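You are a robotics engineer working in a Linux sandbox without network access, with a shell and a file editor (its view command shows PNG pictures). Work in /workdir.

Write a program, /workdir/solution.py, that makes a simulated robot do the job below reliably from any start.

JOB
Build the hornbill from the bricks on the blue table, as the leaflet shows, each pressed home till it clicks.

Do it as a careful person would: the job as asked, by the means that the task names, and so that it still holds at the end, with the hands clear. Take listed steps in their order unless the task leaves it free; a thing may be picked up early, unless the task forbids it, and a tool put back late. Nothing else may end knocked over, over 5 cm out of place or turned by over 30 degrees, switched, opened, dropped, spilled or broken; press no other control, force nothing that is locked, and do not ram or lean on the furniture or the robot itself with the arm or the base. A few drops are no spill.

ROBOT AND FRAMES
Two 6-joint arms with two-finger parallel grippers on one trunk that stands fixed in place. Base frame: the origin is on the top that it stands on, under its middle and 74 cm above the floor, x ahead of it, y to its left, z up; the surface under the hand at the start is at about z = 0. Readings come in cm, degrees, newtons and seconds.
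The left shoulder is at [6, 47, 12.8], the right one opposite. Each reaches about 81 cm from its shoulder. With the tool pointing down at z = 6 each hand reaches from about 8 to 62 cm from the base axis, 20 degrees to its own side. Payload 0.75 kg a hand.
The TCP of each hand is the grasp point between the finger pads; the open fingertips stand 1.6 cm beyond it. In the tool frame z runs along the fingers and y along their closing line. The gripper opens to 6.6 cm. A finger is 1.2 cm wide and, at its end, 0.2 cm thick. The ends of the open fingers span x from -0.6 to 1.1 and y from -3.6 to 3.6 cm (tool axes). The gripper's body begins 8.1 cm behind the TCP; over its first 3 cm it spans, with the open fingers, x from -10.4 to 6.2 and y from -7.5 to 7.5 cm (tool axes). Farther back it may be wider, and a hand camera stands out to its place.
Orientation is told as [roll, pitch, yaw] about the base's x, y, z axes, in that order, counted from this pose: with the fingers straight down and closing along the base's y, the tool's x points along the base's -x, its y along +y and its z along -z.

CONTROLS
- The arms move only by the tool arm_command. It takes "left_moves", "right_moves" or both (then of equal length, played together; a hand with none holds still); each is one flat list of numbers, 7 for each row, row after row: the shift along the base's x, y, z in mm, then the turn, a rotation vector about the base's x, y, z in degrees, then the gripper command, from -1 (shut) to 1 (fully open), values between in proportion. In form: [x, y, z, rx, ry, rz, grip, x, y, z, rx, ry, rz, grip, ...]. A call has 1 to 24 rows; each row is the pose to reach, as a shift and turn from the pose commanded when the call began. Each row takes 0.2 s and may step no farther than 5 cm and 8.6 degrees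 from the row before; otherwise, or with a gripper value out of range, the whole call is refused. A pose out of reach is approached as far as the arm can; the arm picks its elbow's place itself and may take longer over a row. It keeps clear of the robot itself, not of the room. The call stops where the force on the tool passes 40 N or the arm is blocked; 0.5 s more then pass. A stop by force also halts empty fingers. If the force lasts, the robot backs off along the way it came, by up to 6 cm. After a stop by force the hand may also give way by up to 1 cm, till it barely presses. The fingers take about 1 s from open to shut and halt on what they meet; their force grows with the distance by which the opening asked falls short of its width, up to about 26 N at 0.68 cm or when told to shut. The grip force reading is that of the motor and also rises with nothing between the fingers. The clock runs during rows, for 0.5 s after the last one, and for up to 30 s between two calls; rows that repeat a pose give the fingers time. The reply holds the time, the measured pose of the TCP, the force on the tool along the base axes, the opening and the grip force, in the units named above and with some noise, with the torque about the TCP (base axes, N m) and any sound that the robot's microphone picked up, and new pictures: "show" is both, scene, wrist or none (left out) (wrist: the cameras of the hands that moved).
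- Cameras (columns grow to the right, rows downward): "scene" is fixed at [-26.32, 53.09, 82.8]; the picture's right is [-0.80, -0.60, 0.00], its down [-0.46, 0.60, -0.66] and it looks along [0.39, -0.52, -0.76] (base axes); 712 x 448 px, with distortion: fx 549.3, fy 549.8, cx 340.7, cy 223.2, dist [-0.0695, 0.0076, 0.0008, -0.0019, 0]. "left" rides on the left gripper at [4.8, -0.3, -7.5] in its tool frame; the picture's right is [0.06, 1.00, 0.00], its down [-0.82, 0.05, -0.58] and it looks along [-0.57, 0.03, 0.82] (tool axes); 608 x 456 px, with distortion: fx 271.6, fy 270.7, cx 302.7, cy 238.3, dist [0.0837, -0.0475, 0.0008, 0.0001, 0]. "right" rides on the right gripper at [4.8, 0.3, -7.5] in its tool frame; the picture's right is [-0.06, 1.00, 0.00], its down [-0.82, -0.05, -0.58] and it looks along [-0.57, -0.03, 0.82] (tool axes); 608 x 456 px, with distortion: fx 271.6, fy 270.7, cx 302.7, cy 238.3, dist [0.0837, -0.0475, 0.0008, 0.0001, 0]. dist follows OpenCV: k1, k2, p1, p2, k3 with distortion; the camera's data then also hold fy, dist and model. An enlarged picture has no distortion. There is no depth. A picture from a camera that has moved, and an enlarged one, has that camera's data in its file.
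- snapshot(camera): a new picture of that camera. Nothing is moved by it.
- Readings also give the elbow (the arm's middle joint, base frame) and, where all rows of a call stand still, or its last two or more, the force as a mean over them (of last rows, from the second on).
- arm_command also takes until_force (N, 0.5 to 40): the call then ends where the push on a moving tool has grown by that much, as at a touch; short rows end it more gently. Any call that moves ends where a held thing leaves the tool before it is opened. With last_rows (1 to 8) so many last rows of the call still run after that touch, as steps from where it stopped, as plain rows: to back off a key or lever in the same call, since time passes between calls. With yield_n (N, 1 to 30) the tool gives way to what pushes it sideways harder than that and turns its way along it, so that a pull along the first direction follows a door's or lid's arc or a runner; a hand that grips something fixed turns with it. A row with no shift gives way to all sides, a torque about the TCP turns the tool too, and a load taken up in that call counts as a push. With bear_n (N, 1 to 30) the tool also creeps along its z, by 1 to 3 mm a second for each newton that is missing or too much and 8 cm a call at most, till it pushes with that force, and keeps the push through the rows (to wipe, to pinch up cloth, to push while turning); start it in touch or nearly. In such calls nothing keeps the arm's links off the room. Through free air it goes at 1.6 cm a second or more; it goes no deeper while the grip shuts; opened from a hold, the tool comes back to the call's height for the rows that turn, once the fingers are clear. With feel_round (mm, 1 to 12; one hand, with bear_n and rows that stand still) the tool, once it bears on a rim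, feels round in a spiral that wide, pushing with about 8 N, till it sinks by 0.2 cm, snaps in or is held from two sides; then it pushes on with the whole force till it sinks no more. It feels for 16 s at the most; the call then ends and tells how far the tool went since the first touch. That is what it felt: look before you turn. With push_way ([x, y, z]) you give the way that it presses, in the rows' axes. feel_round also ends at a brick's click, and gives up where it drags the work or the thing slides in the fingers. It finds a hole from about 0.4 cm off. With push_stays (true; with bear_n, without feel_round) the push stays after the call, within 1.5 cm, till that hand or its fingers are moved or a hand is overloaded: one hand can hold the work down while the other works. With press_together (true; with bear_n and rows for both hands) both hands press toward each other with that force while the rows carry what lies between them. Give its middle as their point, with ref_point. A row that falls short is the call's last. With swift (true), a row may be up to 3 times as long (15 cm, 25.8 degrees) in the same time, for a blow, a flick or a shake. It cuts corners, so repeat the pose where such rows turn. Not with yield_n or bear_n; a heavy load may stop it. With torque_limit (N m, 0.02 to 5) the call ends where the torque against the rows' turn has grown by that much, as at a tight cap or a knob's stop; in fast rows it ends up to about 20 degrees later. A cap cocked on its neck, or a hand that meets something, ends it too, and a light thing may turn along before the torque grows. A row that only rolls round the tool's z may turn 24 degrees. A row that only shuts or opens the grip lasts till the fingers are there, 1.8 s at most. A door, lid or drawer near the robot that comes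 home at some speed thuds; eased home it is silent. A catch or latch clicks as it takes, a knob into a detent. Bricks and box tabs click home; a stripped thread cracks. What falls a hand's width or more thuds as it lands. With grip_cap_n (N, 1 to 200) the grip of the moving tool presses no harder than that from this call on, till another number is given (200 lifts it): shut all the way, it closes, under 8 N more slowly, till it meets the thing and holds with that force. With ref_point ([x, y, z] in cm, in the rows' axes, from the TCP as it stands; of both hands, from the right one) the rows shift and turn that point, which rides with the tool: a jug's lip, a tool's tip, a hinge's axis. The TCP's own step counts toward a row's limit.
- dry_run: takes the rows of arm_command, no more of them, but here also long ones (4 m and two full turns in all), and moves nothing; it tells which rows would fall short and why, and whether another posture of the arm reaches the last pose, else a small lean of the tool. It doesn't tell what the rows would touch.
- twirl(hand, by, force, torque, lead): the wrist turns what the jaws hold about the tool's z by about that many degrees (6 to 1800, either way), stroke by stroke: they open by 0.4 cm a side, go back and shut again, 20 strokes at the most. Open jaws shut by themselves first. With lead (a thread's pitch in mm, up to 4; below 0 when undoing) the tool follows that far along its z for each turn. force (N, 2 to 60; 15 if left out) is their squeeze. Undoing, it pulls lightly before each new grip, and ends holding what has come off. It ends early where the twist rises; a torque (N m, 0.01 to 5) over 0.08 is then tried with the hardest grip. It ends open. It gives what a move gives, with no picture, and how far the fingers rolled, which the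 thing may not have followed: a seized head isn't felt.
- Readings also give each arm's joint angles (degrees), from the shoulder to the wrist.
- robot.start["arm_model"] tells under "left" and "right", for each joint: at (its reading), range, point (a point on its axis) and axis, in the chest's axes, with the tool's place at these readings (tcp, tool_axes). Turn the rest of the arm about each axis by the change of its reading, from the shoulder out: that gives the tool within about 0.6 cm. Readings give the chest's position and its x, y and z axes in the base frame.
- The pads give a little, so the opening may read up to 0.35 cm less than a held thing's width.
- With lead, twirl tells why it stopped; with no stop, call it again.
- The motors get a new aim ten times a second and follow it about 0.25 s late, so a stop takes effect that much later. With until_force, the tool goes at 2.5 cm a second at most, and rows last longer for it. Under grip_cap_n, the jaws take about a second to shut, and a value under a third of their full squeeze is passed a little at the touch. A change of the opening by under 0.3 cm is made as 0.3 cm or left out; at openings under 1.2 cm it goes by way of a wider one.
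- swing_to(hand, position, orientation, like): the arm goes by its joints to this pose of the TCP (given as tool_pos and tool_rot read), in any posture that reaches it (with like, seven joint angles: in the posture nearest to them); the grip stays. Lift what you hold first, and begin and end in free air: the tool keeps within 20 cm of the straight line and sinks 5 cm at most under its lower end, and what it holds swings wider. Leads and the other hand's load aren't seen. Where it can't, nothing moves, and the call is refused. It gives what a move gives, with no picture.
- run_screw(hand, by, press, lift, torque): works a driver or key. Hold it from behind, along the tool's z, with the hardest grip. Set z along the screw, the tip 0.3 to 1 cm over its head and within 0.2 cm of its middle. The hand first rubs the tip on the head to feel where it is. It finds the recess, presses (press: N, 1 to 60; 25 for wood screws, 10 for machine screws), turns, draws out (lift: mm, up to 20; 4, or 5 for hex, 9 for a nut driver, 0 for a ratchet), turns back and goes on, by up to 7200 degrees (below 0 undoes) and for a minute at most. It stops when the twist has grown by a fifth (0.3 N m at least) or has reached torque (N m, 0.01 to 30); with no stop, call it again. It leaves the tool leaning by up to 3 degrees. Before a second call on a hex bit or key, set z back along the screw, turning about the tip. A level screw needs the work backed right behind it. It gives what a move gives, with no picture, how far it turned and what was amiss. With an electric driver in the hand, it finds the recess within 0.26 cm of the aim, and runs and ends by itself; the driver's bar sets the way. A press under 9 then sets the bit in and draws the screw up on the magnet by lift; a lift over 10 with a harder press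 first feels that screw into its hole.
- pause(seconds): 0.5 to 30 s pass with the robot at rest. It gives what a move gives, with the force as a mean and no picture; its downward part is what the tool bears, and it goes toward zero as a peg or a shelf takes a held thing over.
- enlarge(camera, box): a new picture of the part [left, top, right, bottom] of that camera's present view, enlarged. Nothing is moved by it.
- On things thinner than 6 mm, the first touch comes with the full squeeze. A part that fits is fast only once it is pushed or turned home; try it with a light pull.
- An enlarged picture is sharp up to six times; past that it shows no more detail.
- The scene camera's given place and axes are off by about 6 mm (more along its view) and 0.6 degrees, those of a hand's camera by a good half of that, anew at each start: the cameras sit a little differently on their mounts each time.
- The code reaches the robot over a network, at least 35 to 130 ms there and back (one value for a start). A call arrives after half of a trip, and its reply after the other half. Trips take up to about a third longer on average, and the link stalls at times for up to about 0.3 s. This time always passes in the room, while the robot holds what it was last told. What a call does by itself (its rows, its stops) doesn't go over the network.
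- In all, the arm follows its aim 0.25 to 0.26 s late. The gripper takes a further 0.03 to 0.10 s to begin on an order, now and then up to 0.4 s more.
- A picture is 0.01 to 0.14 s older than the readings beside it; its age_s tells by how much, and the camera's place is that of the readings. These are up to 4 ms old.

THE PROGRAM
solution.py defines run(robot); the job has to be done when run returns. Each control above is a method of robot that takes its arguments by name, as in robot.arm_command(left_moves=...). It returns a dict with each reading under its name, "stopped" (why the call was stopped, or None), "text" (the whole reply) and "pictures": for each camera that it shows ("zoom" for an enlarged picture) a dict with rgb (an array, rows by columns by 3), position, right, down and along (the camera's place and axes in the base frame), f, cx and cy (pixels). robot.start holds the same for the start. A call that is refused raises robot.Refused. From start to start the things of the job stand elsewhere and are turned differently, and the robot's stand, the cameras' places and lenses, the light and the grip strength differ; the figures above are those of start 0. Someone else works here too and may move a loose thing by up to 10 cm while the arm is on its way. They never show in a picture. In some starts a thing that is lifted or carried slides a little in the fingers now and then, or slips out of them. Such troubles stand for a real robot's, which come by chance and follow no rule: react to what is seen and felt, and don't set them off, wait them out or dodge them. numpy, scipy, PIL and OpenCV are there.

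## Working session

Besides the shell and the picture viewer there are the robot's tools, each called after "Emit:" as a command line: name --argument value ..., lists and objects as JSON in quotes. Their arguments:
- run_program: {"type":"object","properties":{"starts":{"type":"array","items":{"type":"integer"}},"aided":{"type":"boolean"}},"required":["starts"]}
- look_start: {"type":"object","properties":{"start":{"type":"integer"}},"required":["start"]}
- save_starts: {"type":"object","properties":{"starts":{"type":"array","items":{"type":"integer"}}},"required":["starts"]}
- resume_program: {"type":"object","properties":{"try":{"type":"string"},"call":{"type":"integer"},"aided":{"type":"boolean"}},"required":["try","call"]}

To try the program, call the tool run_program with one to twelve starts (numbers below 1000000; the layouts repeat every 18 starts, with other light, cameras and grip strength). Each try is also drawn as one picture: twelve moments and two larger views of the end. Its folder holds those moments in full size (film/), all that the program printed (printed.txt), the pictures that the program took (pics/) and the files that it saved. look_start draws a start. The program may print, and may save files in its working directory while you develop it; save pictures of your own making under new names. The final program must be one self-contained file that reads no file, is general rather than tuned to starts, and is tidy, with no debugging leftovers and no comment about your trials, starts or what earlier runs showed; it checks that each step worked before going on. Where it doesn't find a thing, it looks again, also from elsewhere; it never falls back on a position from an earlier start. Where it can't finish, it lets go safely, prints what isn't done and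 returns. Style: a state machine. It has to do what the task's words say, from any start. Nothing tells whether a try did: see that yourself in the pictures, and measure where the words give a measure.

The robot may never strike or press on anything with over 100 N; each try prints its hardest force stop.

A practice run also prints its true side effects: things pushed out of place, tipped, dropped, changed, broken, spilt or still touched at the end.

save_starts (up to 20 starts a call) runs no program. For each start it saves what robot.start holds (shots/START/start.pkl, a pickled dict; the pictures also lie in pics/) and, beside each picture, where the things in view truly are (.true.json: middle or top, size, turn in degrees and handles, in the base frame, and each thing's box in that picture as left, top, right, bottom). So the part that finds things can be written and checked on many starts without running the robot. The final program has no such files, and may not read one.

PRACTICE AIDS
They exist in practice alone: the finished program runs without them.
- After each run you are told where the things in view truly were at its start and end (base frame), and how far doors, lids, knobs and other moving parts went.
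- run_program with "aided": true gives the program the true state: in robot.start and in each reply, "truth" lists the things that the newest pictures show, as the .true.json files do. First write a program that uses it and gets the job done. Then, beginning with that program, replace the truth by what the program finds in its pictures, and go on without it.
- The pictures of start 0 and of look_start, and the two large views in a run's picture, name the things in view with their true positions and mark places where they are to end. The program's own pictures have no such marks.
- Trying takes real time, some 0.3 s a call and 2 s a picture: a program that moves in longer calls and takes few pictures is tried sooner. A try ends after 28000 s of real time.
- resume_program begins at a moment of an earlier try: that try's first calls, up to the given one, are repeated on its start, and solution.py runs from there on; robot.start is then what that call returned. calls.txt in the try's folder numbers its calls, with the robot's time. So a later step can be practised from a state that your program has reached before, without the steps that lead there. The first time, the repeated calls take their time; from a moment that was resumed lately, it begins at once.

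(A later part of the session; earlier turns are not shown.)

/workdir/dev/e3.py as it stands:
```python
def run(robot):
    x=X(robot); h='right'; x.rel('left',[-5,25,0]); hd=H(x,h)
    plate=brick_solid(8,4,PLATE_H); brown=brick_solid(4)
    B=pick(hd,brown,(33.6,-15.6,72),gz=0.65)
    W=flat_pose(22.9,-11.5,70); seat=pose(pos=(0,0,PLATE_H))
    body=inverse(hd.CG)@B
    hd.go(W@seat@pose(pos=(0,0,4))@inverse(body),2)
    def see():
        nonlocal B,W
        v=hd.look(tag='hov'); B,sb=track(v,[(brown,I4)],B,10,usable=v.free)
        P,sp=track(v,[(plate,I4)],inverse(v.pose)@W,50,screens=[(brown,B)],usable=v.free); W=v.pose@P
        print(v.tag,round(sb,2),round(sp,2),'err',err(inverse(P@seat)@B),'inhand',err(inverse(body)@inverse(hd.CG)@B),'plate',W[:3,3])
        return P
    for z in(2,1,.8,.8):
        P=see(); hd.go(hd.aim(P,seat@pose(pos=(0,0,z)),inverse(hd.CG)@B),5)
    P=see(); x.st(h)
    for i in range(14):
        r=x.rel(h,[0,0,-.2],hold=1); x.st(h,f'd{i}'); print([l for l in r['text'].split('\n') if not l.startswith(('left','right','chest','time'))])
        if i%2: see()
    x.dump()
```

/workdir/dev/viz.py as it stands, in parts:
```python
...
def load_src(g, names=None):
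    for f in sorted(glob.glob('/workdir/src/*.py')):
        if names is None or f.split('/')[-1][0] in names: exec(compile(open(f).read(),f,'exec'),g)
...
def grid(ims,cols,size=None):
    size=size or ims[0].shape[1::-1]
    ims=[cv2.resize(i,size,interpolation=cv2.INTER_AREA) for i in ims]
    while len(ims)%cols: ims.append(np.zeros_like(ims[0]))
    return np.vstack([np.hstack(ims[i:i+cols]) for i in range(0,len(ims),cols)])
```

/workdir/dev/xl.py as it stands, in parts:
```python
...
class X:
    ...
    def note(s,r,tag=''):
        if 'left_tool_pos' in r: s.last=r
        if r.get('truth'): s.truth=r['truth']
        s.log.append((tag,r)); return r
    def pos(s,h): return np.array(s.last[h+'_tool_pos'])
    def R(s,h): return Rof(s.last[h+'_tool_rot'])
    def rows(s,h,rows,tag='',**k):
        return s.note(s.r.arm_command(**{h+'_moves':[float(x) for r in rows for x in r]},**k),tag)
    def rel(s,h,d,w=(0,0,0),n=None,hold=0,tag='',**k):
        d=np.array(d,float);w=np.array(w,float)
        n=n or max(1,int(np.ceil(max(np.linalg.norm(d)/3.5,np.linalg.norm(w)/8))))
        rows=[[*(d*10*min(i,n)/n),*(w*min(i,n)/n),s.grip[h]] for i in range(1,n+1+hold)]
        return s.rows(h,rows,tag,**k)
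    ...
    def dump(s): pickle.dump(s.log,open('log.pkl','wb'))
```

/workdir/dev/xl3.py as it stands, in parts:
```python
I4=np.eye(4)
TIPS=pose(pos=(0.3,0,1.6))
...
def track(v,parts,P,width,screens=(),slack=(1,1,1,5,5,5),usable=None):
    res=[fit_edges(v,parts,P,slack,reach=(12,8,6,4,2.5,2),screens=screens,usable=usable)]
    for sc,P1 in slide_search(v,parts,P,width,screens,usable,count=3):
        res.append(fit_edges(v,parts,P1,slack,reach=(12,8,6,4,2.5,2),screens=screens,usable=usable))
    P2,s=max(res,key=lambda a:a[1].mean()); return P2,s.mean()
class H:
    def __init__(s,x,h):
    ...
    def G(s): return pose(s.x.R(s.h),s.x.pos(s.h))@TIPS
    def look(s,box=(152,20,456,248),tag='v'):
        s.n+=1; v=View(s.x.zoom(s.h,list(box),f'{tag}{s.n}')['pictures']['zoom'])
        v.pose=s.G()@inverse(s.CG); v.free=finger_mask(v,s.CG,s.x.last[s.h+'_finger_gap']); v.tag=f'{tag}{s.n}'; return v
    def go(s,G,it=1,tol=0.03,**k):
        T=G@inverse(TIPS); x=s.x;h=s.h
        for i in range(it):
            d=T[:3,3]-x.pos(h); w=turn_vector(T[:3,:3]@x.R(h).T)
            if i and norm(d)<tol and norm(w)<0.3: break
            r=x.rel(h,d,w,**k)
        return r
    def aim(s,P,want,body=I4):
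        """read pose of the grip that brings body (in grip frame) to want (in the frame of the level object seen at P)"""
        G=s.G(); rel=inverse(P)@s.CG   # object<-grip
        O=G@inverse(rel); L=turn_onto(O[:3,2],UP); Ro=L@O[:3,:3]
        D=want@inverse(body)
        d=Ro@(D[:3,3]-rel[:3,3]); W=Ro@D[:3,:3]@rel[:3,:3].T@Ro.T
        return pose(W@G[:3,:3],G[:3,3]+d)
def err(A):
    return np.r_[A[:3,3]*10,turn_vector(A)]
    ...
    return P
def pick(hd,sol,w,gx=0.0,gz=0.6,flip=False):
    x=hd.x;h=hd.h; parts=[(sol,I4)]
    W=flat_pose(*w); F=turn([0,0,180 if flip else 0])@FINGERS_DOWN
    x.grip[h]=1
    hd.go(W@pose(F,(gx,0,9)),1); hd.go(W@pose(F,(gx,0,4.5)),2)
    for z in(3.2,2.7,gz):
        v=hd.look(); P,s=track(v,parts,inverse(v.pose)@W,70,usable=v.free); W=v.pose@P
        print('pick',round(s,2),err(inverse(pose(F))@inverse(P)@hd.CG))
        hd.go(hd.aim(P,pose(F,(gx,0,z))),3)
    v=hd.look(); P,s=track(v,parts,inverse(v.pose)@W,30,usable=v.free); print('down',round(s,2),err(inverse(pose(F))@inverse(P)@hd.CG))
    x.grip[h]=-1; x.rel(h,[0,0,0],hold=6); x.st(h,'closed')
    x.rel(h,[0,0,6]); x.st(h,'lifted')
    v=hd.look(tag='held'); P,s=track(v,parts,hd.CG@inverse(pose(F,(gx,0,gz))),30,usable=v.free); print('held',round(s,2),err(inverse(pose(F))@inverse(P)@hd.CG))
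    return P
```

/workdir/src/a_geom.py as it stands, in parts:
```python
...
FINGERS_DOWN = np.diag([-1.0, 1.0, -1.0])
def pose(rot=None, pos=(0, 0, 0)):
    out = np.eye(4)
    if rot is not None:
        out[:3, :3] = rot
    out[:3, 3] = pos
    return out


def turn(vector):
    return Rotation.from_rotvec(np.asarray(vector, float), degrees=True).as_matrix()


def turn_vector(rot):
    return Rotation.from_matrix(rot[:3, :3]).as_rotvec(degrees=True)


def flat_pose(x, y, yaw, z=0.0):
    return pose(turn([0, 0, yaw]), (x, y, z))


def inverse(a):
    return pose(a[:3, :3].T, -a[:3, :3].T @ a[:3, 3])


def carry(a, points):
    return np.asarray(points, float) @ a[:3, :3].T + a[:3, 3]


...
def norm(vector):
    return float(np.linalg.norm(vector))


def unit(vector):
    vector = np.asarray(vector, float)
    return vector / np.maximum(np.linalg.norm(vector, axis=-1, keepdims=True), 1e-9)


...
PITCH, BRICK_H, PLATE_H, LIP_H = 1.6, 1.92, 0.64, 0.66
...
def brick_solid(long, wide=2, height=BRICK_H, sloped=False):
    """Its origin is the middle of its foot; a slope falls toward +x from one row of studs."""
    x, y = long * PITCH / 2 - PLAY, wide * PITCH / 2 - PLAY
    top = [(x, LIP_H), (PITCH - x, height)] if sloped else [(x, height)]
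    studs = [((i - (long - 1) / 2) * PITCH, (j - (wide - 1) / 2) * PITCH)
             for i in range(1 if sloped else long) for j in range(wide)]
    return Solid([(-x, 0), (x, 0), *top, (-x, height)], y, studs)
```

```bash
cd /workdir/dev; head -20 ../runs/006_start4/printed.txt | cut -c1-220; python3 -c "
from viz import *
d='../runs/006_start4/'
rd=lambda n:(255*(cv2.imread(d+n+'.png')/255.)**0.7).astype(np.uint8)
cv2.imwrite('../v/a.png',grid([rd(n) for n in ['v1','v2','v3','v4','held5','hov6']],3,(456,342)))"
```

```text
cal [-0.31 -0.02  0.86] 0.9673556783013283
pick 0.04 [ -9.46  -3.75 -59.77   0.34  -1.69   0.67]
pick 0.07 [-11.42  -3.6  -37.55  -1.01  -0.08  -1.17]
pick 0.16 [ -2.1    9.09 -23.2    1.12   7.71   0.84]
down 0.1 [  0.32   4.34 -16.25   2.51   0.56  -0.37]
closed t 15.8 [31.61, -17.25, 1.82] [1.2, -5.5, 73.3] F [1.4, 0.1, 0.1] gap 5.64 0.1 stopped in row 1 (right hand): the force on the tool passed its limit at 47 N (the readings are from after the stop); the commanded pos
lifted t 17.3 [31.33, -17.36, 6.94] [2.0, -4.5, 73.9] F [-0.1, 0.8, -3.1] gap 0.0 25.6 
held 0.06 [ 4.35  2.62 -5.35  0.06  0.96 -1.08]
hov6 0.32 0.87 err [-1.72 -1.81 36.8   1.25  4.37 -1.1 ] inhand [-2.8   1.37 -3.36  3.73  4.22 -2.49] plate [ 22.32 -11.32   0.1 ]
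hov7 0.31 0.89 err [ 1.79  2.13  8.24  2.55  4.09 -0.42] inhand [ -0.38   2.88 -14.57   5.77   7.77  -2.94] plate [ 22.42 -11.41   0.09]
hov8 0.29 0.9 err [ 1.63  2.06  6.73  3.09  1.76 -2.72] inhand [  2.22   3.79 -18.53   8.9    9.34  -6.17] plate [ 22.45 -11.47   0.09]
hov9 0.26 0.9 err [ 0.05  2.43  7.21  2.5   1.97 -1.52] inhand [  2.07   6.1  -19.5   11.34  11.32  -7.99] plate [ 22.47 -11.51   0.06]
hov10 0.28 0.9 err [ 0.72  2.69  7.71  1.7  -2.51 -0.62] inhand [  4.37   8.43 -19.38  12.78   8.5   -9.15] plate [ 22.46 -11.53   0.02]
 t 34.5 [21.83, -12.62, 5.37] [-10.4, -9.6, 77.7] F [0.0, 2.3, -0.7] gap 0.0 25.6 
d0 t 35.7 [21.84, -12.57, 5.38] [-10.4, -9.7, 77.7] F [0.8, 2.7, -0.1] gap 0.0 25.5 
['stops so far: 2, the hardest at 53 N']
d1 t 36.7 [21.86, -12.51, 5.39] [-10.4, -10.0, 77.7] F [0.3, 3.3, 0.2] gap 0.0 25.8 
['stops so far: 2, the hardest at 53 N']
hov11 0.33 0.91 err [ 5.4   3.85  0.83  3.42 -2.43  0.07] inhand [  6.44  10.35 -26.64  14.5    8.77  -8.63] plate [ 22.46 -11.53   0.03]
d2 t 37.9 [21.88, -12.42, 5.36] [-10.4, -10.3, 77.8] F [0.9, 1.3, 2.8] gap 0.0 25.5 
```

View /workdir/v/a.png

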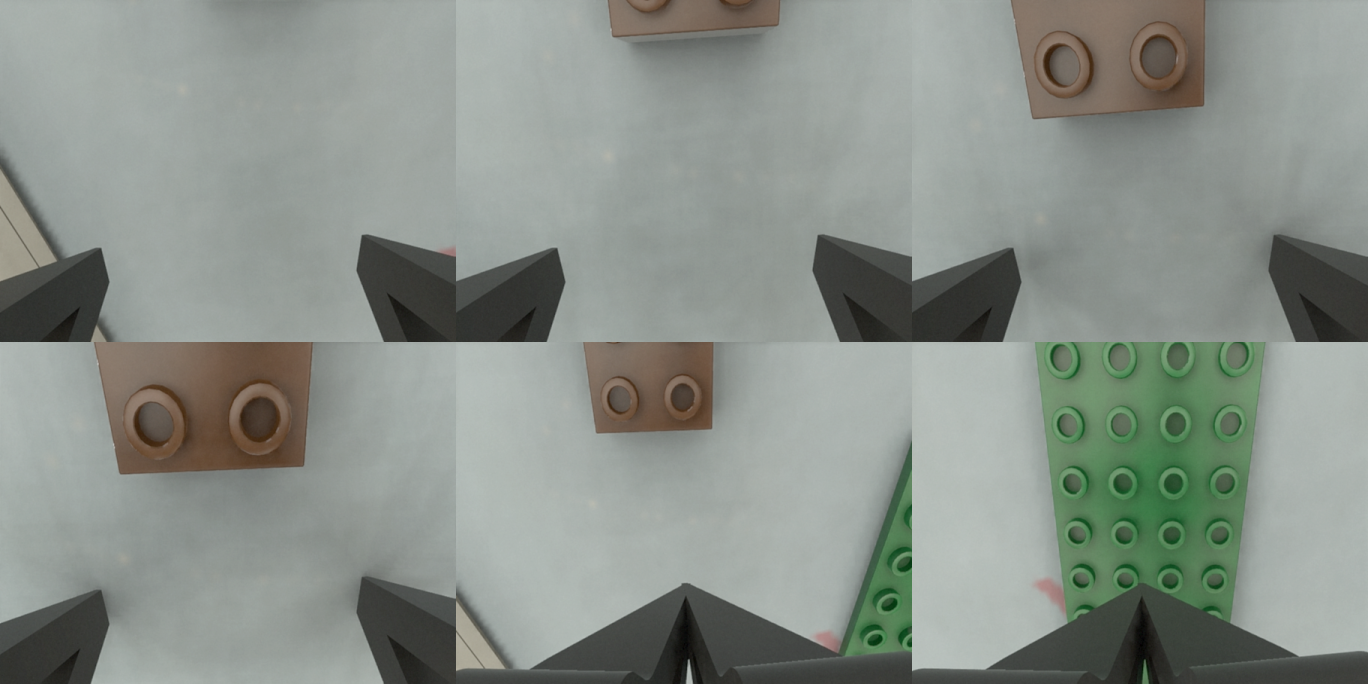

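```bash
cd /workdir; python3 - <<'EOF'
s=open('dev/xl3.py').read()
s=s.replace("""def pick(hd,sol,w,gx=0.0,gz=0.6,flip=False):
    x=hd.x;h=hd.h; parts=[(sol,I4)]
    W=flat_pose(*w); F=turn([0,0,180 if flip else 0])@FINGERS_DOWN
    x.grip[h]=1
    hd.go(W@pose(F,(gx,0,9)),1); hd.go(W@pose(F,(gx,0,4.5)),2)
""","""def true_of(x,name,near):
    x.note(x.r.snapshot(camera='scene'))
    o=min([o for o in x.truth if o['name']==name],key=lambda o:norm(np.array(o['centre'][:2])-near[:2]))
    return (*o['centre'][:2],o['yaw'])
def pick(hd,name,sol,w,gx=0.0,gz=0.6,flip=False):
    x=hd.x;h=hd.h; parts=[(sol,I4)]
    W=flat_pose(*w); F=turn([0,0,180 if flip else 0])@FINGERS_DOWN
    x.grip[h]=1
    hd.go(W@pose(F,(gx,0,9)),1); hd.go(W@pose(F,(gx,0,4.5)),2)
    w2=true_of(x,name,np.array(w))
    if norm(np.array(w2[:2])-w[:2])>.5:
        W=flat_pose(*w2); hd.go(W@pose(F,(gx,0,4.5)),2); print('moved',w2)
""").replace("        hd.go(hd.aim(P,pose(F,(gx,0,z))),3)","        assert s>.6\n        hd.go(hd.aim(P,pose(F,(gx,0,z))),3)").replace("    return P\n","    assert s>.6\n    return P\n")
open('dev/xl3.py','w').write(s)
s=open('dev/e3.py').read()
s=s.replace("pick(hd,brown,","pick(hd,'brown two-by-four brick',brown,").replace("        return P","        assert min(sb,sp)>.5\n        return P").replace("print([l for l in r['text'].split('\\n') if not l.startswith(('left','right','chest','time'))])","extra(r)")
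s="def extra(r):\n    e=[l for l in r['text'].split('\\n') if not l.startswith(('left','right','chest','time','stops so'))]\n    if e: print('   >>',e,[k for k in r if not k.startswith(('left','right','chest','time'))])\n"+s
open('dev/e3.py','w').write(s)
EOF
cat src/a_geom.py src/b_fit.py dev/xl.py dev/xl3.py dev/e3.py > solution.py
```

```text
(no output)
```

Emit:
run_program --starts '[4]' --aided true

```text
start 4: the program ran to its end; ended at 53 s after 70 calls; force stops 0; side effects: hornbill is still touched; picture: runs/007_start4/film.png
truly, at the start (base frame, cm): green base plate middle [22.9, -11.5, 0.5], turned -110.0 degrees; brown two-by-four brick middle [33.6, -15.6, 1.2], turned 72.0 degrees; white two-by-two sloped brick middle [29.8, 1.0, 1.2], turned -139.0 degrees; white two-by-three brick middle [27.7, -40.0, 1.2], turned 31.0 degrees; black two-by-two sloped brick middle [19.0, 11.2, 1.2], turned 5.0 degrees; black two-by-two brick middle [22.1, 2.0, 1.2], turned 145.0 degrees; black two-by-two sloped brick middle [30.4, 12.0, 1.2], turned -51.0 degrees; black two-by-two brick middle [21.6, -33.0, 1.2], turned -25.0 degrees; yellow two-by-three sloped brick middle [5.1, -11.1, 1.2], turned 15.0 degrees; red two-by-two sloped brick middle [8.0, 26.3, 1.2], turned 12.0 degrees; leaflet middle [50.2, -4.7, 13.3], turned -90.0 degrees
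truly, at the end (base frame, cm): green base plate middle [23.0, -11.2, 0.5], turned -110.0 degrees; brown two-by-four brick middle [23.2, -10.8, 2.2], turned 70.0 degrees; white two-by-two sloped brick middle [29.8, 1.0, 1.2], turned -139.0 degrees; white two-by-three brick middle [27.7, -40.0, 1.2], turned 31.0 degrees; black two-by-two sloped brick middle [19.0, 11.2, 1.2], turned 5.0 degrees; black two-by-two brick middle [22.1, 2.0, 1.2], turned 145.0 degrees; black two-by-two sloped brick middle [30.4, 12.0, 1.2], turned -51.0 degrees; black two-by-two brick middle [21.6, -33.0, 1.2], turned -25.0 degrees; yellow two-by-three sloped brick middle [5.1, -11.1, 1.2], turned 15.0 degrees; red two-by-two sloped brick middle [8.0, 26.3, 1.2], turned 12.0 degrees; leaflet middle [50.2, -4.7, 13.3], turned -90.0 degrees
.14  0.15  0.27  0.01] plate [ 22.49 -11.34   0.14]
hov9 0.84 0.87 err [-1.55  2.19  6.95 -0.03  0.6   0.4 ] inhand [-0.04  0.04 -0.12  0.12  0.27  0.02] plate [ 22.5  -11.37   0.13]
hov10 0.85 0.88 err [ 0.92 -0.98  8.71  0.04 -0.13 -0.11] inhand [-0.04  0.03 -0.13  0.09  0.28  0.02] plate [ 22.49 -11.37   0.13]
 t 37.2 [22.74, -11.35, 3.59] [2.2, 0.2, 68.2] F [0.5, 2.7, -2.2] gap 3.07 33.5 
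d0 t 38.4 [22.76, -11.31, 3.6] [2.2, 0.0, 68.2] F [2.5, 3.0, -1.0] gap 3.07 32.9 
d1 t 39.4 [22.83, -11.15, 3.59] [2.2, -0.5, 68.2] F [2.0, 2.1, 0.2] gap 3.07 32.7 
hov11 0.86 0.87 err [ 3.28 -1.29  8.75 -0.23 -0.85 -0.13] inhand [-0.04 -0.04 -0.15 -0.08  0.29 -0.01] plate [ 22.47 -11.35   0.13]
d2 t 40.6 [22.78, -11.14, 3.59] [2.3, -0.5, 68.1] F [1.1, 2.2, 0.0] gap 3.07 33.4 
d3 t 41.6 [22.84, -11.04, 3.57] [2.3, -0.8, 68.1] F [0.3, 1.6, 1.0] gap 3.07 32.7 
hov12 0.84 0.85 err [ 4.44 -0.89  8.53 -0.07 -1.25 -0.17] inhand [-0.04 -0.03 -0.09 -0.06  0.25 -0.02] plate [ 22.48 -11.36   0.13]
d4 t 42.8 [22.85, -11.01, 3.55] [2.3, -0.9, 68.1] F [0.5, 1.2, 1.7] gap 3.07 33.0 
d5 t 43.8 [22.9, -10.99, 3.38] [2.3, -1.0, 68.1] F [-0.3, 1.8, 2.0] gap 3.07 33.1 
hov13 0.86 0.87 err [ 5.33 -0.95  6.66 -0.06 -1.47 -0.12] inhand [-0.05 -0.01 -0.1  -0.01  0.27  0.02] plate [ 22.5  -11.39   0.13]
d6 t 45.2 [22.86, -11.03, 3.2] [2.3, -1.0, 68.1] F [-0.1, 1.2, 1.8] gap 3.07 32.9 
d7 t 46.2 [22.85, -11.04, 3.17] [2.3, -1.0, 68.1] F [-0.6, 1.1, 9.1] gap 3.07 32.8 
hov14 0.84 0.86 err [ 4.77 -0.89  4.61  0.06 -1.43 -0.13] inhand [-0.04  0.   -0.07  0.05  0.29  0.02] plate [ 22.49 -11.39   0.13]
d8 t 47.5 [22.87, -11.01, 3.12] [2.3, -1.1, 68.1] F [-1.1, 0.0, 9.1] gap 3.07 33.3 
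d9 t 48.4 [22.87, -11.01, 3.1] [2.3, -1.2, 68.1] F [-1.2, -1.9, 15.7] gap 3.07 32.4 
hov15 0.84 0.85 err [ 4.79 -0.89  4.1  -0.04 -0.48 -0.09] inhand [-0.16 -0.   -0.01  0.02  1.34  0.09] plate [ 22.51 -11.36   0.11]
d10 t 49.7 [22.91, -10.92, 3.1] [2.3, -1.4, 68.1] F [-1.9, -2.7, 18.3] gap 3.07 33.1 
d11 t 50.7 [22.92, -10.84, 3.12] [2.3, -1.7, 68.1] F [-1.8, -2.5, 19.6] gap 3.07 33.4 
hov16 0.85 0.85 err [ 4.82 -0.86  4.09  0.02 -0.52 -0.09] inhand [-0.23  0.01  0.04  0.04  1.87  0.08] plate [ 22.56 -11.19   0.14]
d12 t 52.0 [22.95, -10.79, 3.11] [2.3, -1.9, 68.1] F [-2.2, -4.0, 22.8] gap 3.07 32.8 
d13 t 52.9 [23.02, -10.73, 3.08] [2.2, -2.2, 68.1] F [-2.7, -4.3, 26.4] gap 3.07 32.7 
hov17 0.85 0.86 err [ 4.82 -0.88  4.08  0.09 -0.49 -0.13] inhand [-0.3   0.01  0.04  0.11  2.4   0.06] plate [ 22.67 -11.07   0.1 ]
```

```bash
cd /workdir/dev; head -15 ../runs/007_start4/printed.txt | cut -c1-200; sed -n '50,58p' ../runs/007_start4/calls.txt | tr '\n' ';'; python3 -c "
from viz import *
d='../runs/007_start4/'
rd=lambda n:(255*(cv2.imread(d+n+'.png')/255.)**0.7).astype(np.uint8)
cv2.imwrite('../v/a.png',grid([rd(n) for n in ['v4','held5','hov10']],3,(456,342)))"
```

```text
cal [-0.31 -0.02  0.86] 0.9673556783013283
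pick 0.88 [ -0.75  -3.51 -43.93   2.12   1.28  -1.97]
pick 0.91 [  2.17   0.35 -30.34  -0.12   0.29   0.15]
pick 0.91 [ -0.07  -0.63 -26.84  -0.01  -0.06  -0.13]
down 0.91 [ 1.26  1.1  -4.54 -0.05  0.26 -0.23]
closed t 17.0 [33.2, -15.38, 2.02] [2.0, -0.6, 70.3] F [-1.2, -3.4, 3.4] gap 3.07 33.1 
lifted t 17.9 [33.09, -15.48, 6.8] [2.7, 0.7, 70.3] F [-0.1, 0.7, -2.9] gap 3.07 32.8 
held 0.89 [ 2.83 -0.03 -3.45 -0.35  0.81 -0.35]
hov6 0.86 0.85 err [ 0.53 -4.5  41.02 -2.25  0.03  1.76] inhand [-0.04  0.1   0.01  0.29  0.1   0.02] plate [ 22.32 -11.3    0.11]
hov7 0.83 0.88 err [ 0.1   0.15 18.38 -0.14  0.5   0.3 ] inhand [-0.02 -0.05 -0.17 -0.1   0.27 -0.02] plate [ 22.45 -11.35   0.11]
hov8 0.84 0.86 err [-2.08 -0.53  8.53  0.44  0.39  0.11] inhand [-0.03  0.06 -0.14  0.15  0.27  0.01] plate [ 22.49 -11.34   0.14]
hov9 0.84 0.87 err [-1.55  2.19  6.95 -0.03  0.6   0.4 ] inhand [-0.04  0.04 -0.12  0.12  0.27  0.02] plate [ 22.5  -11.37   0.13]
hov10 0.85 0.88 err [ 0.92 -0.98  8.71  0.04 -0.13 -0.11] inhand [-0.04  0.03 -0.13  0.09  0.28  0.02] plate [ 22.49 -11.37   0.13]
 t 37.2 [22.74, -11.35, 3.59] [2.2, 0.2, 68.2] F [0.5, 2.7, -2.2] gap 3.07 33.5 
d0 t 38.4 [22.76, -11.31, 3.6] [2.2, 0.0, 68.2] F [2.5, 3.0, -1.0] gap 3.07 32.9 
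50 38.4 s arm_command;51 39.4 s arm_command;52 39.4 s enlarge;53 40.6 s arm_command;54 41.6 s arm_command;55 41.6 s enlarge;56 42.8 s arm_command;57 43.8 s arm_command;58 43.9 s enlarge;
```

View /workdir/v/a.png

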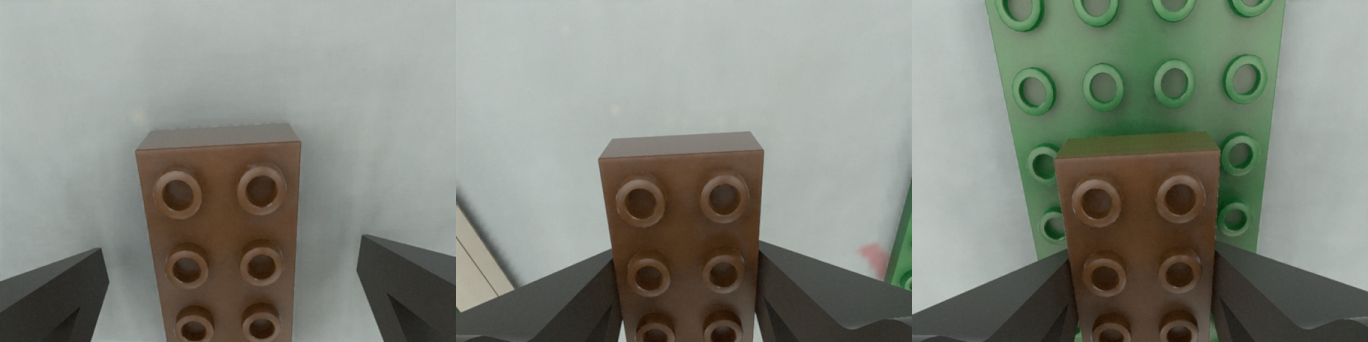

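```bash
cd /workdir; cat > dev/xl4.py <<'EOF'
J6=[0,1,3,4,5,6]
class Kin:
    def __init__(s,m,chest):
        s.at=np.array(m['at'])[J6]; s.pt=np.array(m['point'])[J6]+chest; s.ax=unit(np.array(m['axis'])[J6])
        s.T=pose(Rot.from_matrix(np.array(m['tool_axes']).T).as_matrix(),np.array(m['tcp'])+chest)
    def fk(s,q):
        A=np.eye(4); P=[];X=[]
        for a,p,d in zip(s.ax,s.pt,np.array(q)-s.at):
            P.append(carry(A,p)); X.append(A[:3,:3]@a); R=turn(a*d); A=A@pose(R,p-R@p)
        T=A@s.T; P=np.array(P);X=np.array(X)
        return T,np.r_[np.radians(np.cross(X,T[:3,3]-P)).T,X.T]
    def ik(s,T,q):
        q=np.array(q,float)
        for i in range(6):
            A,J=s.fk(q); q+=np.linalg.solve(J,np.r_[T[:3,3]-A[:3,3],turn_vector(T[:3,:3]@A[:3,:3].T)])
        return q
def extra(r):
    e=[l for l in r['text'].split('\n') if not l.startswith(('left','right','chest','time','stops so'))]
    if e: print('   >>',e,[k for k in r if not k.startswith(('left','right','chest','time'))])
EOF
cat > dev/e4.py <<'EOF'
def run(robot):
    x=X(robot); h='right'; x.rel('left',[-5,25,0]); hd=H(x,h)
    K=Kin(robot.start['arm_model'][h],np.array(robot.start['chest position']))
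    plate=brick_solid(8,4,PLATE_H); W=flat_pose(22.9,-11.5,70)
    hd.go(W@pose(FINGERS_DOWN,(0,0,5)),3)
    q0=np.array(x.last[h+'_joint angles'])[J6]; T0,J=K.fk(q0); print(q0,T0[:3,3],x.pos(h),turn_vector(T0[:3,:3]@x.R(h).T)); print(J)
    qc=q0.copy(); rec=[]
    def meas(pic):
        nonlocal W
        q=K.ik(pose(x.R(h),x.pos(h)),q0); rel=None
        if pic:
            v=hd.look(); P,sp=track(v,[(plate,I4)],inverse(v.pose)@W,30,usable=v.free); W=v.pose@P; rel=inverse(P)@hd.CG
        tau=J.T@np.r_[np.array(x.last[h+'_wrist_force'])*0.01*57.3,x.last[h+'_moment']]
        rec.append((qc.copy(),q,tau,rel,x.last['time']))
    def step(dq,pic=False,**k):
        nonlocal qc
        A=K.fk(qc)[0]; qc=qc+dq; B=K.fk(qc)[0]
        x.rel(h,B[:3,3]-A[:3,3],turn_vector(B[:3,:3]@A[:3,:3].T),**k); meas(pic)
    meas(True)
    for j,a in enumerate([.15,.15,.2,.4,.4,.4]):
        e=np.eye(6)[j]*a; n0=len(rec)
        step(e*6,True)
        for i in range(12): step(-e,i%2==1)
        step(e*6,True)
        print('joint',j); print(np.array([r[0][j]-q0[j] for r in rec[n0:]])); print(np.array([r[1][j]-q0[j] for r in rec[n0:]])); print(np.array([r[2][j] for r in rec[n0:]]))
    pickle.dump((rec,q0,J),open('rec.pkl','wb'))
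    for i in range(4): x.note(robot.pause(seconds=2)); meas(False); print(rec[-1][1]-q0)
EOF
cat src/a_geom.py src/b_fit.py dev/xl.py dev/xl3.py dev/xl4.py dev/e4.py > solution.py
```

```text
(no output)
```

Emit:
run_program --starts '[4]'

```text
start 4: the program ran to its end; ended at 97 s after 142 calls; force stops 0; side effects: none; picture: runs/008_start4/film.png
truly, at the start (base frame, cm): green base plate middle [22.9, -11.5, 0.5], turned -110.0 degrees; brown two-by-four brick middle [33.6, -15.6, 1.2], turned 72.0 degrees; white two-by-two sloped brick middle [29.8, 1.0, 1.2], turned -139.0 degrees; white two-by-three brick middle [27.7, -40.0, 1.2], turned 31.0 degrees; black two-by-two sloped brick middle [19.0, 11.2, 1.2], turned 5.0 degrees; black two-by-two brick middle [22.1, 2.0, 1.2], turned 145.0 degrees; black two-by-two sloped brick middle [30.4, 12.0, 1.2], turned -51.0 degrees; black two-by-two brick middle [21.6, -33.0, 1.2], turned -25.0 degrees; yellow two-by-three sloped brick middle [5.1, -11.1, 1.2], turned 15.0 degrees; red two-by-two sloped brick middle [8.0, 26.3, 1.2], turned 12.0 degrees; leaflet middle [50.2, -4.7, 13.3], turned -90.0 degrees
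truly, at the end (base frame, cm): green base plate middle [22.9, -11.5, 0.5], turned -110.0 degrees; brown two-by-four brick middle [33.6, -15.6, 1.2], turned 72.0 degrees; white two-by-two sloped brick middle [29.8, 1.0, 1.2], turned -139.0 degrees; white two-by-three brick middle [27.7, -40.0, 1.2], turned 31.0 degrees; black two-by-two sloped brick middle [19.0, 11.2, 1.2], turned 5.0 degrees; black two-by-two brick middle [22.1, 2.0, 1.2], turned 145.0 degrees; black two-by-two sloped brick middle [30.4, 12.0, 1.2], turned -51.0 degrees; black two-by-two brick middle [21.6, -33.0, 1.2], turned -25.0 degrees; yellow two-by-three sloped brick middle [5.1, -11.1, 1.2], turned 15.0 degrees; red two-by-two sloped brick middle [8.0, 26.3, 1.2], turned 12.0 degrees; leaflet middle [50.2, -4.7, 13.3], turned -90.0 degrees
cal [-0.31 -0.02  0.86] 0.9673556783013283
[ 64.7  14.1 103.9  -0.2  62.1  -5.5] [ 22.96 -11.29   6.4 ] [ 22.97 -11.24   6.41] [-0.08 -0.04  0.04]
[[-0.62 -0.05 -0.25 -0.28 -0.15  0.  ]
 [ 0.3  -0.1  -0.54  0.13 -0.32 -0.  ]
 [ 0.   -0.69 -0.46 -0.    0.    0.  ]
 [ 0.   -0.9  -0.9   0.38 -0.9   0.  ]
 [ 0.    0.43  0.43  0.8   0.43 -0.  ]
 [ 1.    0.   -0.   -0.47 -0.   -1.  ]]
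joint 0
[ 0.9   0.75  0.6   0.45  0.3   0.15 -0.   -0.15 -0.3  -0.45 -0.6  -0.75 -0.9  -0.  ]
[ 0.94  0.93  0.94  0.94  0.97  0.9   0.8   0.7   0.32  0.36  0.2  -0.09 -0.16  0.25]
[-0.21 -0.37  0.2  -0.03  0.15  0.31 -0.11  0.04  0.14  0.2   0.21  0.15  0.16 -0.18]
joint 1
[ 0.9   0.75  0.6   0.45  0.3   0.15 -0.   -0.15 -0.3  -0.45 -0.6  -0.75 -0.9  -0.  ]
[1.14 1.23 1.24 1.24 1.22 1.2  1.19 1.17 1.12 1.14 0.67 0.59 0.55 0.56]
[-0.02  0.14  0.08  0.09  0.9   0.6   0.46  0.46  1.01  1.04 -0.29  0.36  0.61 -0.38]
joint 2
[ 1.2  1.   0.8  0.6  0.4  0.2 -0.  -0.2 -0.4 -0.6 -0.8 -1.  -1.2 -0. ]
[ 0.72  0.83  0.88  0.86  0.73  0.65  0.39 -0.26 -0.21 -0.49 -0.62 -0.9  -0.95 -0.56]
[-1.22 -0.13  1.04  1.57  0.41  1.09  1.85  1.28  0.53  1.42  1.92  0.43  1.37 -1.05]
joint 3
[ 2.4  2.   1.6  1.2  0.8  0.4  0.  -0.4 -0.8 -1.2 -1.6 -2.  -2.4  0. ]
[ 1.86  1.86  1.75  1.06  1.06  0.26  0.26 -0.43 -0.54 -1.23 -1.24 -2.11 -2.11 -0.41]
[-0.11 -0.1   0.1  -0.12  0.19  0.11  0.2  -0.08 -0.06 -0.2   0.11 -0.05  0.02 -0.06]
joint 4
[ 2.4  2.   1.6  1.2  0.8  0.4  0.  -0.4 -0.8 -1.2 -1.6 -2.  -2.4  0. ]
[ 2.43  2.25  1.92  1.55  1.13  1.03  0.49 -0.2  -0.2  -0.47 -1.36 -1.34 -1.69 -0.15]
[ 0.09 -0.19  0.34 -0.04 -0.04  0.7   0.22 -0.27  0.54  0.61 -0.36  0.78  0.58 -0.25]
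joint 5
[ 2.4  2.   1.6  1.2  0.8  0.4 -0.  -0.4 -0.8 -1.2 -1.6 -2.  -2.4 -0. ]
[ 2.88  2.98  2.74  2.69  1.75  1.76  1.01  0.95  0.12  0.17 -0.67 -0.7  -0.7   0.85]
[-0.04 -0.06  0.02  0.08  0.06  0.05  0.04  0.09  0.07  0.06  0.07  0.1   0.06 -0.03]
[ 0.49  0.67 -0.31 -0.2   0.17  0.92]
[ 0.5   0.7  -0.35 -0.2   0.18  0.93]
[ 0.51  0.69 -0.34 -0.2   0.18  0.95]
[ 0.46  0.7  -0.35 -0.09  0.19  0.84]
```

```bash
cd /workdir; cat > dev/t4.py <<'EOF'
from viz import *
load_src(globals(),'ab'); exec(open('xl.py').read()); exec(open('xl3.py').read()); exec(open('xl4.py').read())
s=pickle.load(open('/workdir/shots/4/start.pkl','rb')); K=Kin(s['arm_model']['right'],np.array(s['chest position']))
rec,q0,J=pickle.load(open('../runs/008_start4/rec.pkl','rb'))
W=flat_pose(22.9,-11.5,70); b=None
for qc,q,tau,rel,t in rec:
    if rel is None: continue
    qt=K.ik(W@rel@inverse(TIPS),q); d=qt-q
    if b is None: b=d; print(b)
    print(q-q0,d-b)
EOF
cd dev; python3 t4.py | awk 'NR<=2 || NR%2==0'; cd ..
cat > dev/e5.py <<'EOF'
def run(robot):
    x=X(robot); h='right'; x.rel('left',[-5,25,0]); hd=H(x,h)
    K=Kin(robot.start['arm_model'][h],np.array(robot.start['chest position']))
    plate=brick_solid(8,4,PLATE_H); W=flat_pose(22.9,-11.5,70)
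    hd.go(W@pose(FINGERS_DOWN,(0,0,5)),3)
    q0=np.array(x.last[h+'_joint angles'])[J6]; T0,J=K.fk(q0)
    qc=q0.copy(); rng=np.random.default_rng(0)
    def path(qs,**k):
        nonlocal qc
        A=K.fk(qc)[0]; rows=[]
        for q in qs:
            B=K.fk(q)[0]; rows.append([*(10*(B[:3,3]-A[:3,3])),*turn_vector(B[:3,:3]@A[:3,:3].T),1])
        qc=qs[-1]; x.rows(h,rows,**k)
    down=np.linalg.solve(J,[0,0,-1,0,0,0]); print(down)
    side=np.array([1.2,0,0,2,0,2.5])
    def trial(name,f,n=8,**k):
        nonlocal W
        out=[];tr=[]
        for i in range(n):
            q=q0+rng.normal(0,.15,6); path(f(q),**k); A=K.fk(q)[0]
            e=np.r_[10*(x.pos(h)-A[:3,3]),turn_vector(x.R(h)@A[:3,:3].T)]; out.append(e)
        print(name,'mean',np.mean(out,0),'sd',np.std(out,0))
    def stroke(q,n,L=2.5,hold=0): return [q-(down*L+side)*t for t in [.5,1,1,1]+list(np.linspace(1,0,n+1)[1:])+[0]*hold]
    def ease(q,L=2.5): return [q-(down*L+side)*t for t in [.5,1,1,1,.7,.45,.28,.16,.08,.03,0]]
    trial('stroke1',lambda q:stroke(q,1))
    trial('stroke2',lambda q:stroke(q,2))
    trial('stroke4',lambda q:stroke(q,4))
    trial('stroke10',lambda q:stroke(q,10))
    trial('stroke20',lambda q:stroke(q,20))
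    trial('ease',ease)
    amp=np.array([1.2,1.5,1.5,1.5,1.5,2])*np.array([1,1,-1,1,1,1])
    trial('dither2',lambda q:[q+amp*a*(1 if (i//2)%2 else -1) for i,a in enumerate(np.linspace(1,0,24))])
    trial('dither1',lambda q:[q+amp*1.3*a*(1 if i%2 else -1) for i,a in enumerate(np.linspace(1,0,24))])
    trial('ditherfast',lambda q:[q+amp*1.3*a*(1 if i%2 else -1) for i,a in enumerate(np.linspace(1,0,10))])
EOF
cat src/a_geom.py src/b_fit.py dev/xl.py dev/xl3.py dev/xl4.py dev/e5.py > solution.py
```

```text
[ 0.54  0.34 -0.24 -2.4   0.09 -0.21]
[-0.02  0.05 -0.09  0.08 -0.01 -0.02] [0. 0. 0. 0. 0. 0.]
[ 0.94  0.16 -0.08  0.04  0.27  0.46] [ 0.02 -0.01 -0.02  0.01 -0.01 -0.02]
[ 0.8   0.16  0.   -0.17  0.07  0.72] [ 0.02 -0.01 -0.04  0.04  0.07 -0.04]
[ 0.2   0.25  0.03 -0.21  0.36  0.74] [ 0.02  0.03 -0.09  0.02  0.05  0.02]
[ 0.25  0.38 -0.11 -0.23  0.56  0.9 ] [-0.03 -0.06  0.03  0.1  -0.03 -0.12]
[ 0.31  1.24 -0.22 -0.19  0.61  0.94] [ 0.04 -0.05  0.02 -0.01 -0.03  0.05]
[ 0.33  1.19 -0.26 -0.17  0.5   0.95] [ 0.01 -0.01 -0.01  0.03 -0.05 -0.01]
[ 0.37  0.67 -0.33 -0.21  0.29  1.01] [-0.02 -0.01  0.    0.04 -0.03 -0.05]
[ 0.36  0.56 -0.25 -0.08  0.13  1.04] [-0.    0.02 -0.07  0.05  0.1  -0.09]
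[0.34 0.56 0.88 0.01 0.51 0.78] [ 0.05 -0.01 -0.04 -0.02 -0.01  0.05]
[ 0.4   0.56  0.39 -0.03  0.19  0.86] [-0.04 -0.02 -0.03  0.11 -0.02 -0.11]
[ 0.36  0.56 -0.62  0.04  0.41  0.78] [ 0.01  0.02 -0.09  0.02  0.09 -0.  ]
[ 0.4   0.58 -0.56 -0.07  0.32  0.88] [-0.    0.01 -0.    0.04 -0.04 -0.03]
[ 0.42  0.58 -0.38  1.75  0.16  0.85] [ 0.02 -0.02 -0.06  0.03  0.04  0.03]
[ 0.43  0.58 -0.42  0.26  0.3   0.95] [ 0.    0.01 -0.02  0.08  0.03 -0.08]
[ 0.38  0.62 -0.41 -1.24  0.44  0.69] [ 0.07 -0.01 -0.02 -0.03 -0.01  0.1 ]
[ 0.43  0.61 -0.34 -0.41  0.05  0.97] [ 0.03  0.01 -0.04  0.1   0.01  0.01]
[ 0.44  0.57 -0.25 -0.12  1.92  0.94] [-0.02  0.02 -0.05  0.07 -0.01 -0.1 ]
[ 0.43  0.6  -0.24 -0.    0.49  0.87] [-0.02  0.02 -0.09  0.08  0.04 -0.06]
[ 0.46  0.64 -0.35 -0.06 -1.36  1.04] [ 0.    0.01  0.01 -0.02 -0.03  0.01]
[ 0.4   0.66 -0.36  0.06 -0.15  1.01] [ 0.07 -0.   -0.03 -0.06  0.06  0.05]
[ 0.47  0.66 -0.32 -0.06  0.2   2.74] [ 0.    0.02 -0.1   0.06  0.09 -0.03]
[ 0.43  0.7  -0.42 -0.08  0.16  1.01] [ 0.05 -0.02 -0.   -0.01 -0.02  0.01]
[ 0.44  0.68 -0.37 -0.09  0.12 -0.67] [ 0.01  0.01 -0.03  0.09  0.01 -0.11]
[ 0.46  0.66 -0.31 -0.31  0.17  0.85] [-0.03  0.03 -0.06  0.1   0.03 -0.11]
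```

Emit:
run_program --starts '[4]'

```text
start 4: the program ran to its end; ended at 249 s after 77 calls; force stops 0; side effects: none; picture: runs/009_start4/film.png
truly, at the start (base frame, cm): green base plate middle [22.9, -11.5, 0.5], turned -110.0 degrees; brown two-by-four brick middle [33.6, -15.6, 1.2], turned 72.0 degrees; white two-by-two sloped brick middle [29.8, 1.0, 1.2], turned -139.0 degrees; white two-by-three brick middle [27.7, -40.0, 1.2], turned 31.0 degrees; black two-by-two sloped brick middle [19.0, 11.2, 1.2], turned 5.0 degrees; black two-by-two brick middle [22.1, 2.0, 1.2], turned 145.0 degrees; black two-by-two sloped brick middle [30.4, 12.0, 1.2], turned -51.0 degrees; black two-by-two brick middle [21.6, -33.0, 1.2], turned -25.0 degrees; yellow two-by-three sloped brick middle [5.1, -11.1, 1.2], turned 15.0 degrees; red two-by-two sloped brick middle [8.0, 26.3, 1.2], turned 12.0 degrees; leaflet middle [50.2, -4.7, 13.3], turned -90.0 degrees
truly, at the end (base frame, cm): green base plate middle [22.9, -11.5, 0.5], turned -110.0 degrees; brown two-by-four brick middle [33.6, -15.6, 1.2], turned 72.0 degrees; white two-by-two sloped brick middle [29.8, 1.0, 1.2], turned -139.0 degrees; white two-by-three brick middle [27.7, -40.0, 1.2], turned 31.0 degrees; black two-by-two sloped brick middle [19.0, 11.2, 1.2], turned 5.0 degrees; black two-by-two brick middle [22.1, 2.0, 1.2], turned 145.0 degrees; black two-by-two sloped brick middle [30.4, 12.0, 1.2], turned -51.0 degrees; black two-by-two brick middle [21.6, -33.0, 1.2], turned -25.0 degrees; yellow two-by-three sloped brick middle [5.1, -11.1, 1.2], turned 15.0 degrees; red two-by-two sloped brick middle [8.0, 26.3, 1.2], turned 12.0 degrees; leaflet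 middle [50.2, -4.7, 13.3], turned -90.0 degrees
cal [-0.31 -0.02  0.86] 0.9673556783013283
[ 0.    0.88  0.84 -0.   -1.73  0.01]
stroke1 mean [ 0.15  1.95  3.07  0.15 -0.6   0.44] sd [0.56 0.64 0.71 0.09 0.09 0.09]
stroke2 mean [ 0.62  2.29  3.37  0.19 -0.64  0.39] sd [0.59 0.7  0.69 0.06 0.12 0.1 ]
stroke4 mean [ 0.65  2.55  2.71  0.3  -0.62  0.34] sd [0.34 0.39 0.5  0.15 0.08 0.12]
stroke10 mean [ 0.49  2.56  2.6   0.25 -0.56  0.38] sd [0.47 0.39 0.43 0.12 0.17 0.05]
stroke20 mean [ 0.5   2.5   3.    0.27 -0.62  0.27] sd [0.28 0.16 0.4  0.1  0.09 0.1 ]
ease mean [ 0.68  2.27  2.98  0.32 -0.59  0.42] sd [0.39 0.33 0.41 0.12 0.11 0.08]
dither2 mean [-2.53  0.9  -3.19 -0.57 -0.04  0.13] sd [0.43 0.83 0.32 0.2  0.08 0.11]
dither1 mean [-3.07  0.49 -3.34 -0.51  0.04  0.13] sd [0.72 0.5  0.46 0.09 0.08 0.09]
ditherfast mean [-2.71  1.2  -2.81 -0.39 -0.08  0.17] sd [0.33 0.98 0.52 0.15 0.09 0.08]
```

```bash
cd /workdir; cat >> dev/xl4.py <<'EOF'
def stroke(hd,K,G,L=2.0,tol=0.04,it=5):
    x=hd.x;h=hd.h; T=G@inverse(TIPS)
    for i in range(it):
        e=np.r_[T[:3,3]-x.pos(h),turn_vector(T[:3,:3]@x.R(h).T)]
        eg=G[:3,3]-hd.G()[:3,3]
        if i and norm(eg[:2])<tol and abs(eg[2])<.1 and norm(e[3:])<.4: break
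        J=K.fk(np.array(x.last[h+'_joint angles'])[J6])[1]
        a=np.array([0,0,-L,0,0,0])+J@np.array([1.2,0,0,2,0,2.5])
        rows=[]
        for t in [.5,1,1,1,.8,.62,.46,.33,.22,.13,.06,0]:
            d=e-a*t; rows.append([*(10*d[:3]),*d[3:],x.grip[h]])
        x.rows(h,rows)
    return i
EOF
cat > dev/e6.py <<'EOF'
def run(robot):
    x=X(robot); h='right'; x.rel('left',[-5,25,0]); hd=H(x,h)
    K=Kin(robot.start['arm_model'][h],np.array(robot.start['chest position']))
    plate=brick_solid(8,4,PLATE_H); brown=brick_solid(4)
    B=pick(hd,'brown two-by-four brick',brown,(33.6,-15.6,72),gz=0.9)
    W=flat_pose(22.9,-11.5,70); seat=pose(pos=(0,0,PLATE_H))
    body=inverse(hd.CG)@B
    hd.go(W@seat@pose(pos=(0,0,4))@inverse(body),2)
    def see(tag=''):
        nonlocal B,W
        v=hd.look(tag='hov'); B,sb=track(v,[(brown,I4)],B,10,usable=v.free)
        P,sp=track(v,[(plate,I4)],inverse(v.pose)@W,50,screens=[(brown,B)],usable=v.free); W=v.pose@P
        print(tag,'err',err(inverse(P@seat)@B),'inh',err(inverse(body)@inverse(hd.CG)@B)[[0,2,4]],'pl',W[:3,3],'F',x.last[h+'_wrist_force'])
        assert min(sb,sp)>.5
        return P
    P=see(); hd.go(hd.aim(P,seat@pose(pos=(0,0,1.5)),inverse(hd.CG)@B),2)
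    for off in [(.3,0),(.2,0),(0,.2),(.15,0),(0,.15),(.1,0),(0,.1),(.05,0),(0,0)]:
        P=see('top'); n=stroke(hd,K,hd.aim(P,seat@pose(pos=(*off,.62)),inverse(hd.CG)@B))
        P=see(f'OFF {off} n={n}')
        r=x.rel(h,[0,0,-.5],n=6); extra(r); P=see('  d5')
        r=x.rel(h,[0,0,-.3],n=4); extra(r); P=see('  d8')
        if (inverse(P@seat)@B)[2,3]<.3:
            for i in range(10):
                r=x.rel(h,[0,0,-.25],n=3); extra(r); P=see('  more')
                if r['stopped']: print(r['stopped']); break
            break
        x.rel(h,[0,0,2])
    x.dump()
EOF
cat src/a_geom.py src/b_fit.py dev/xl.py dev/xl3.py dev/xl4.py dev/e6.py > solution.py
```

```text
(no output)
```

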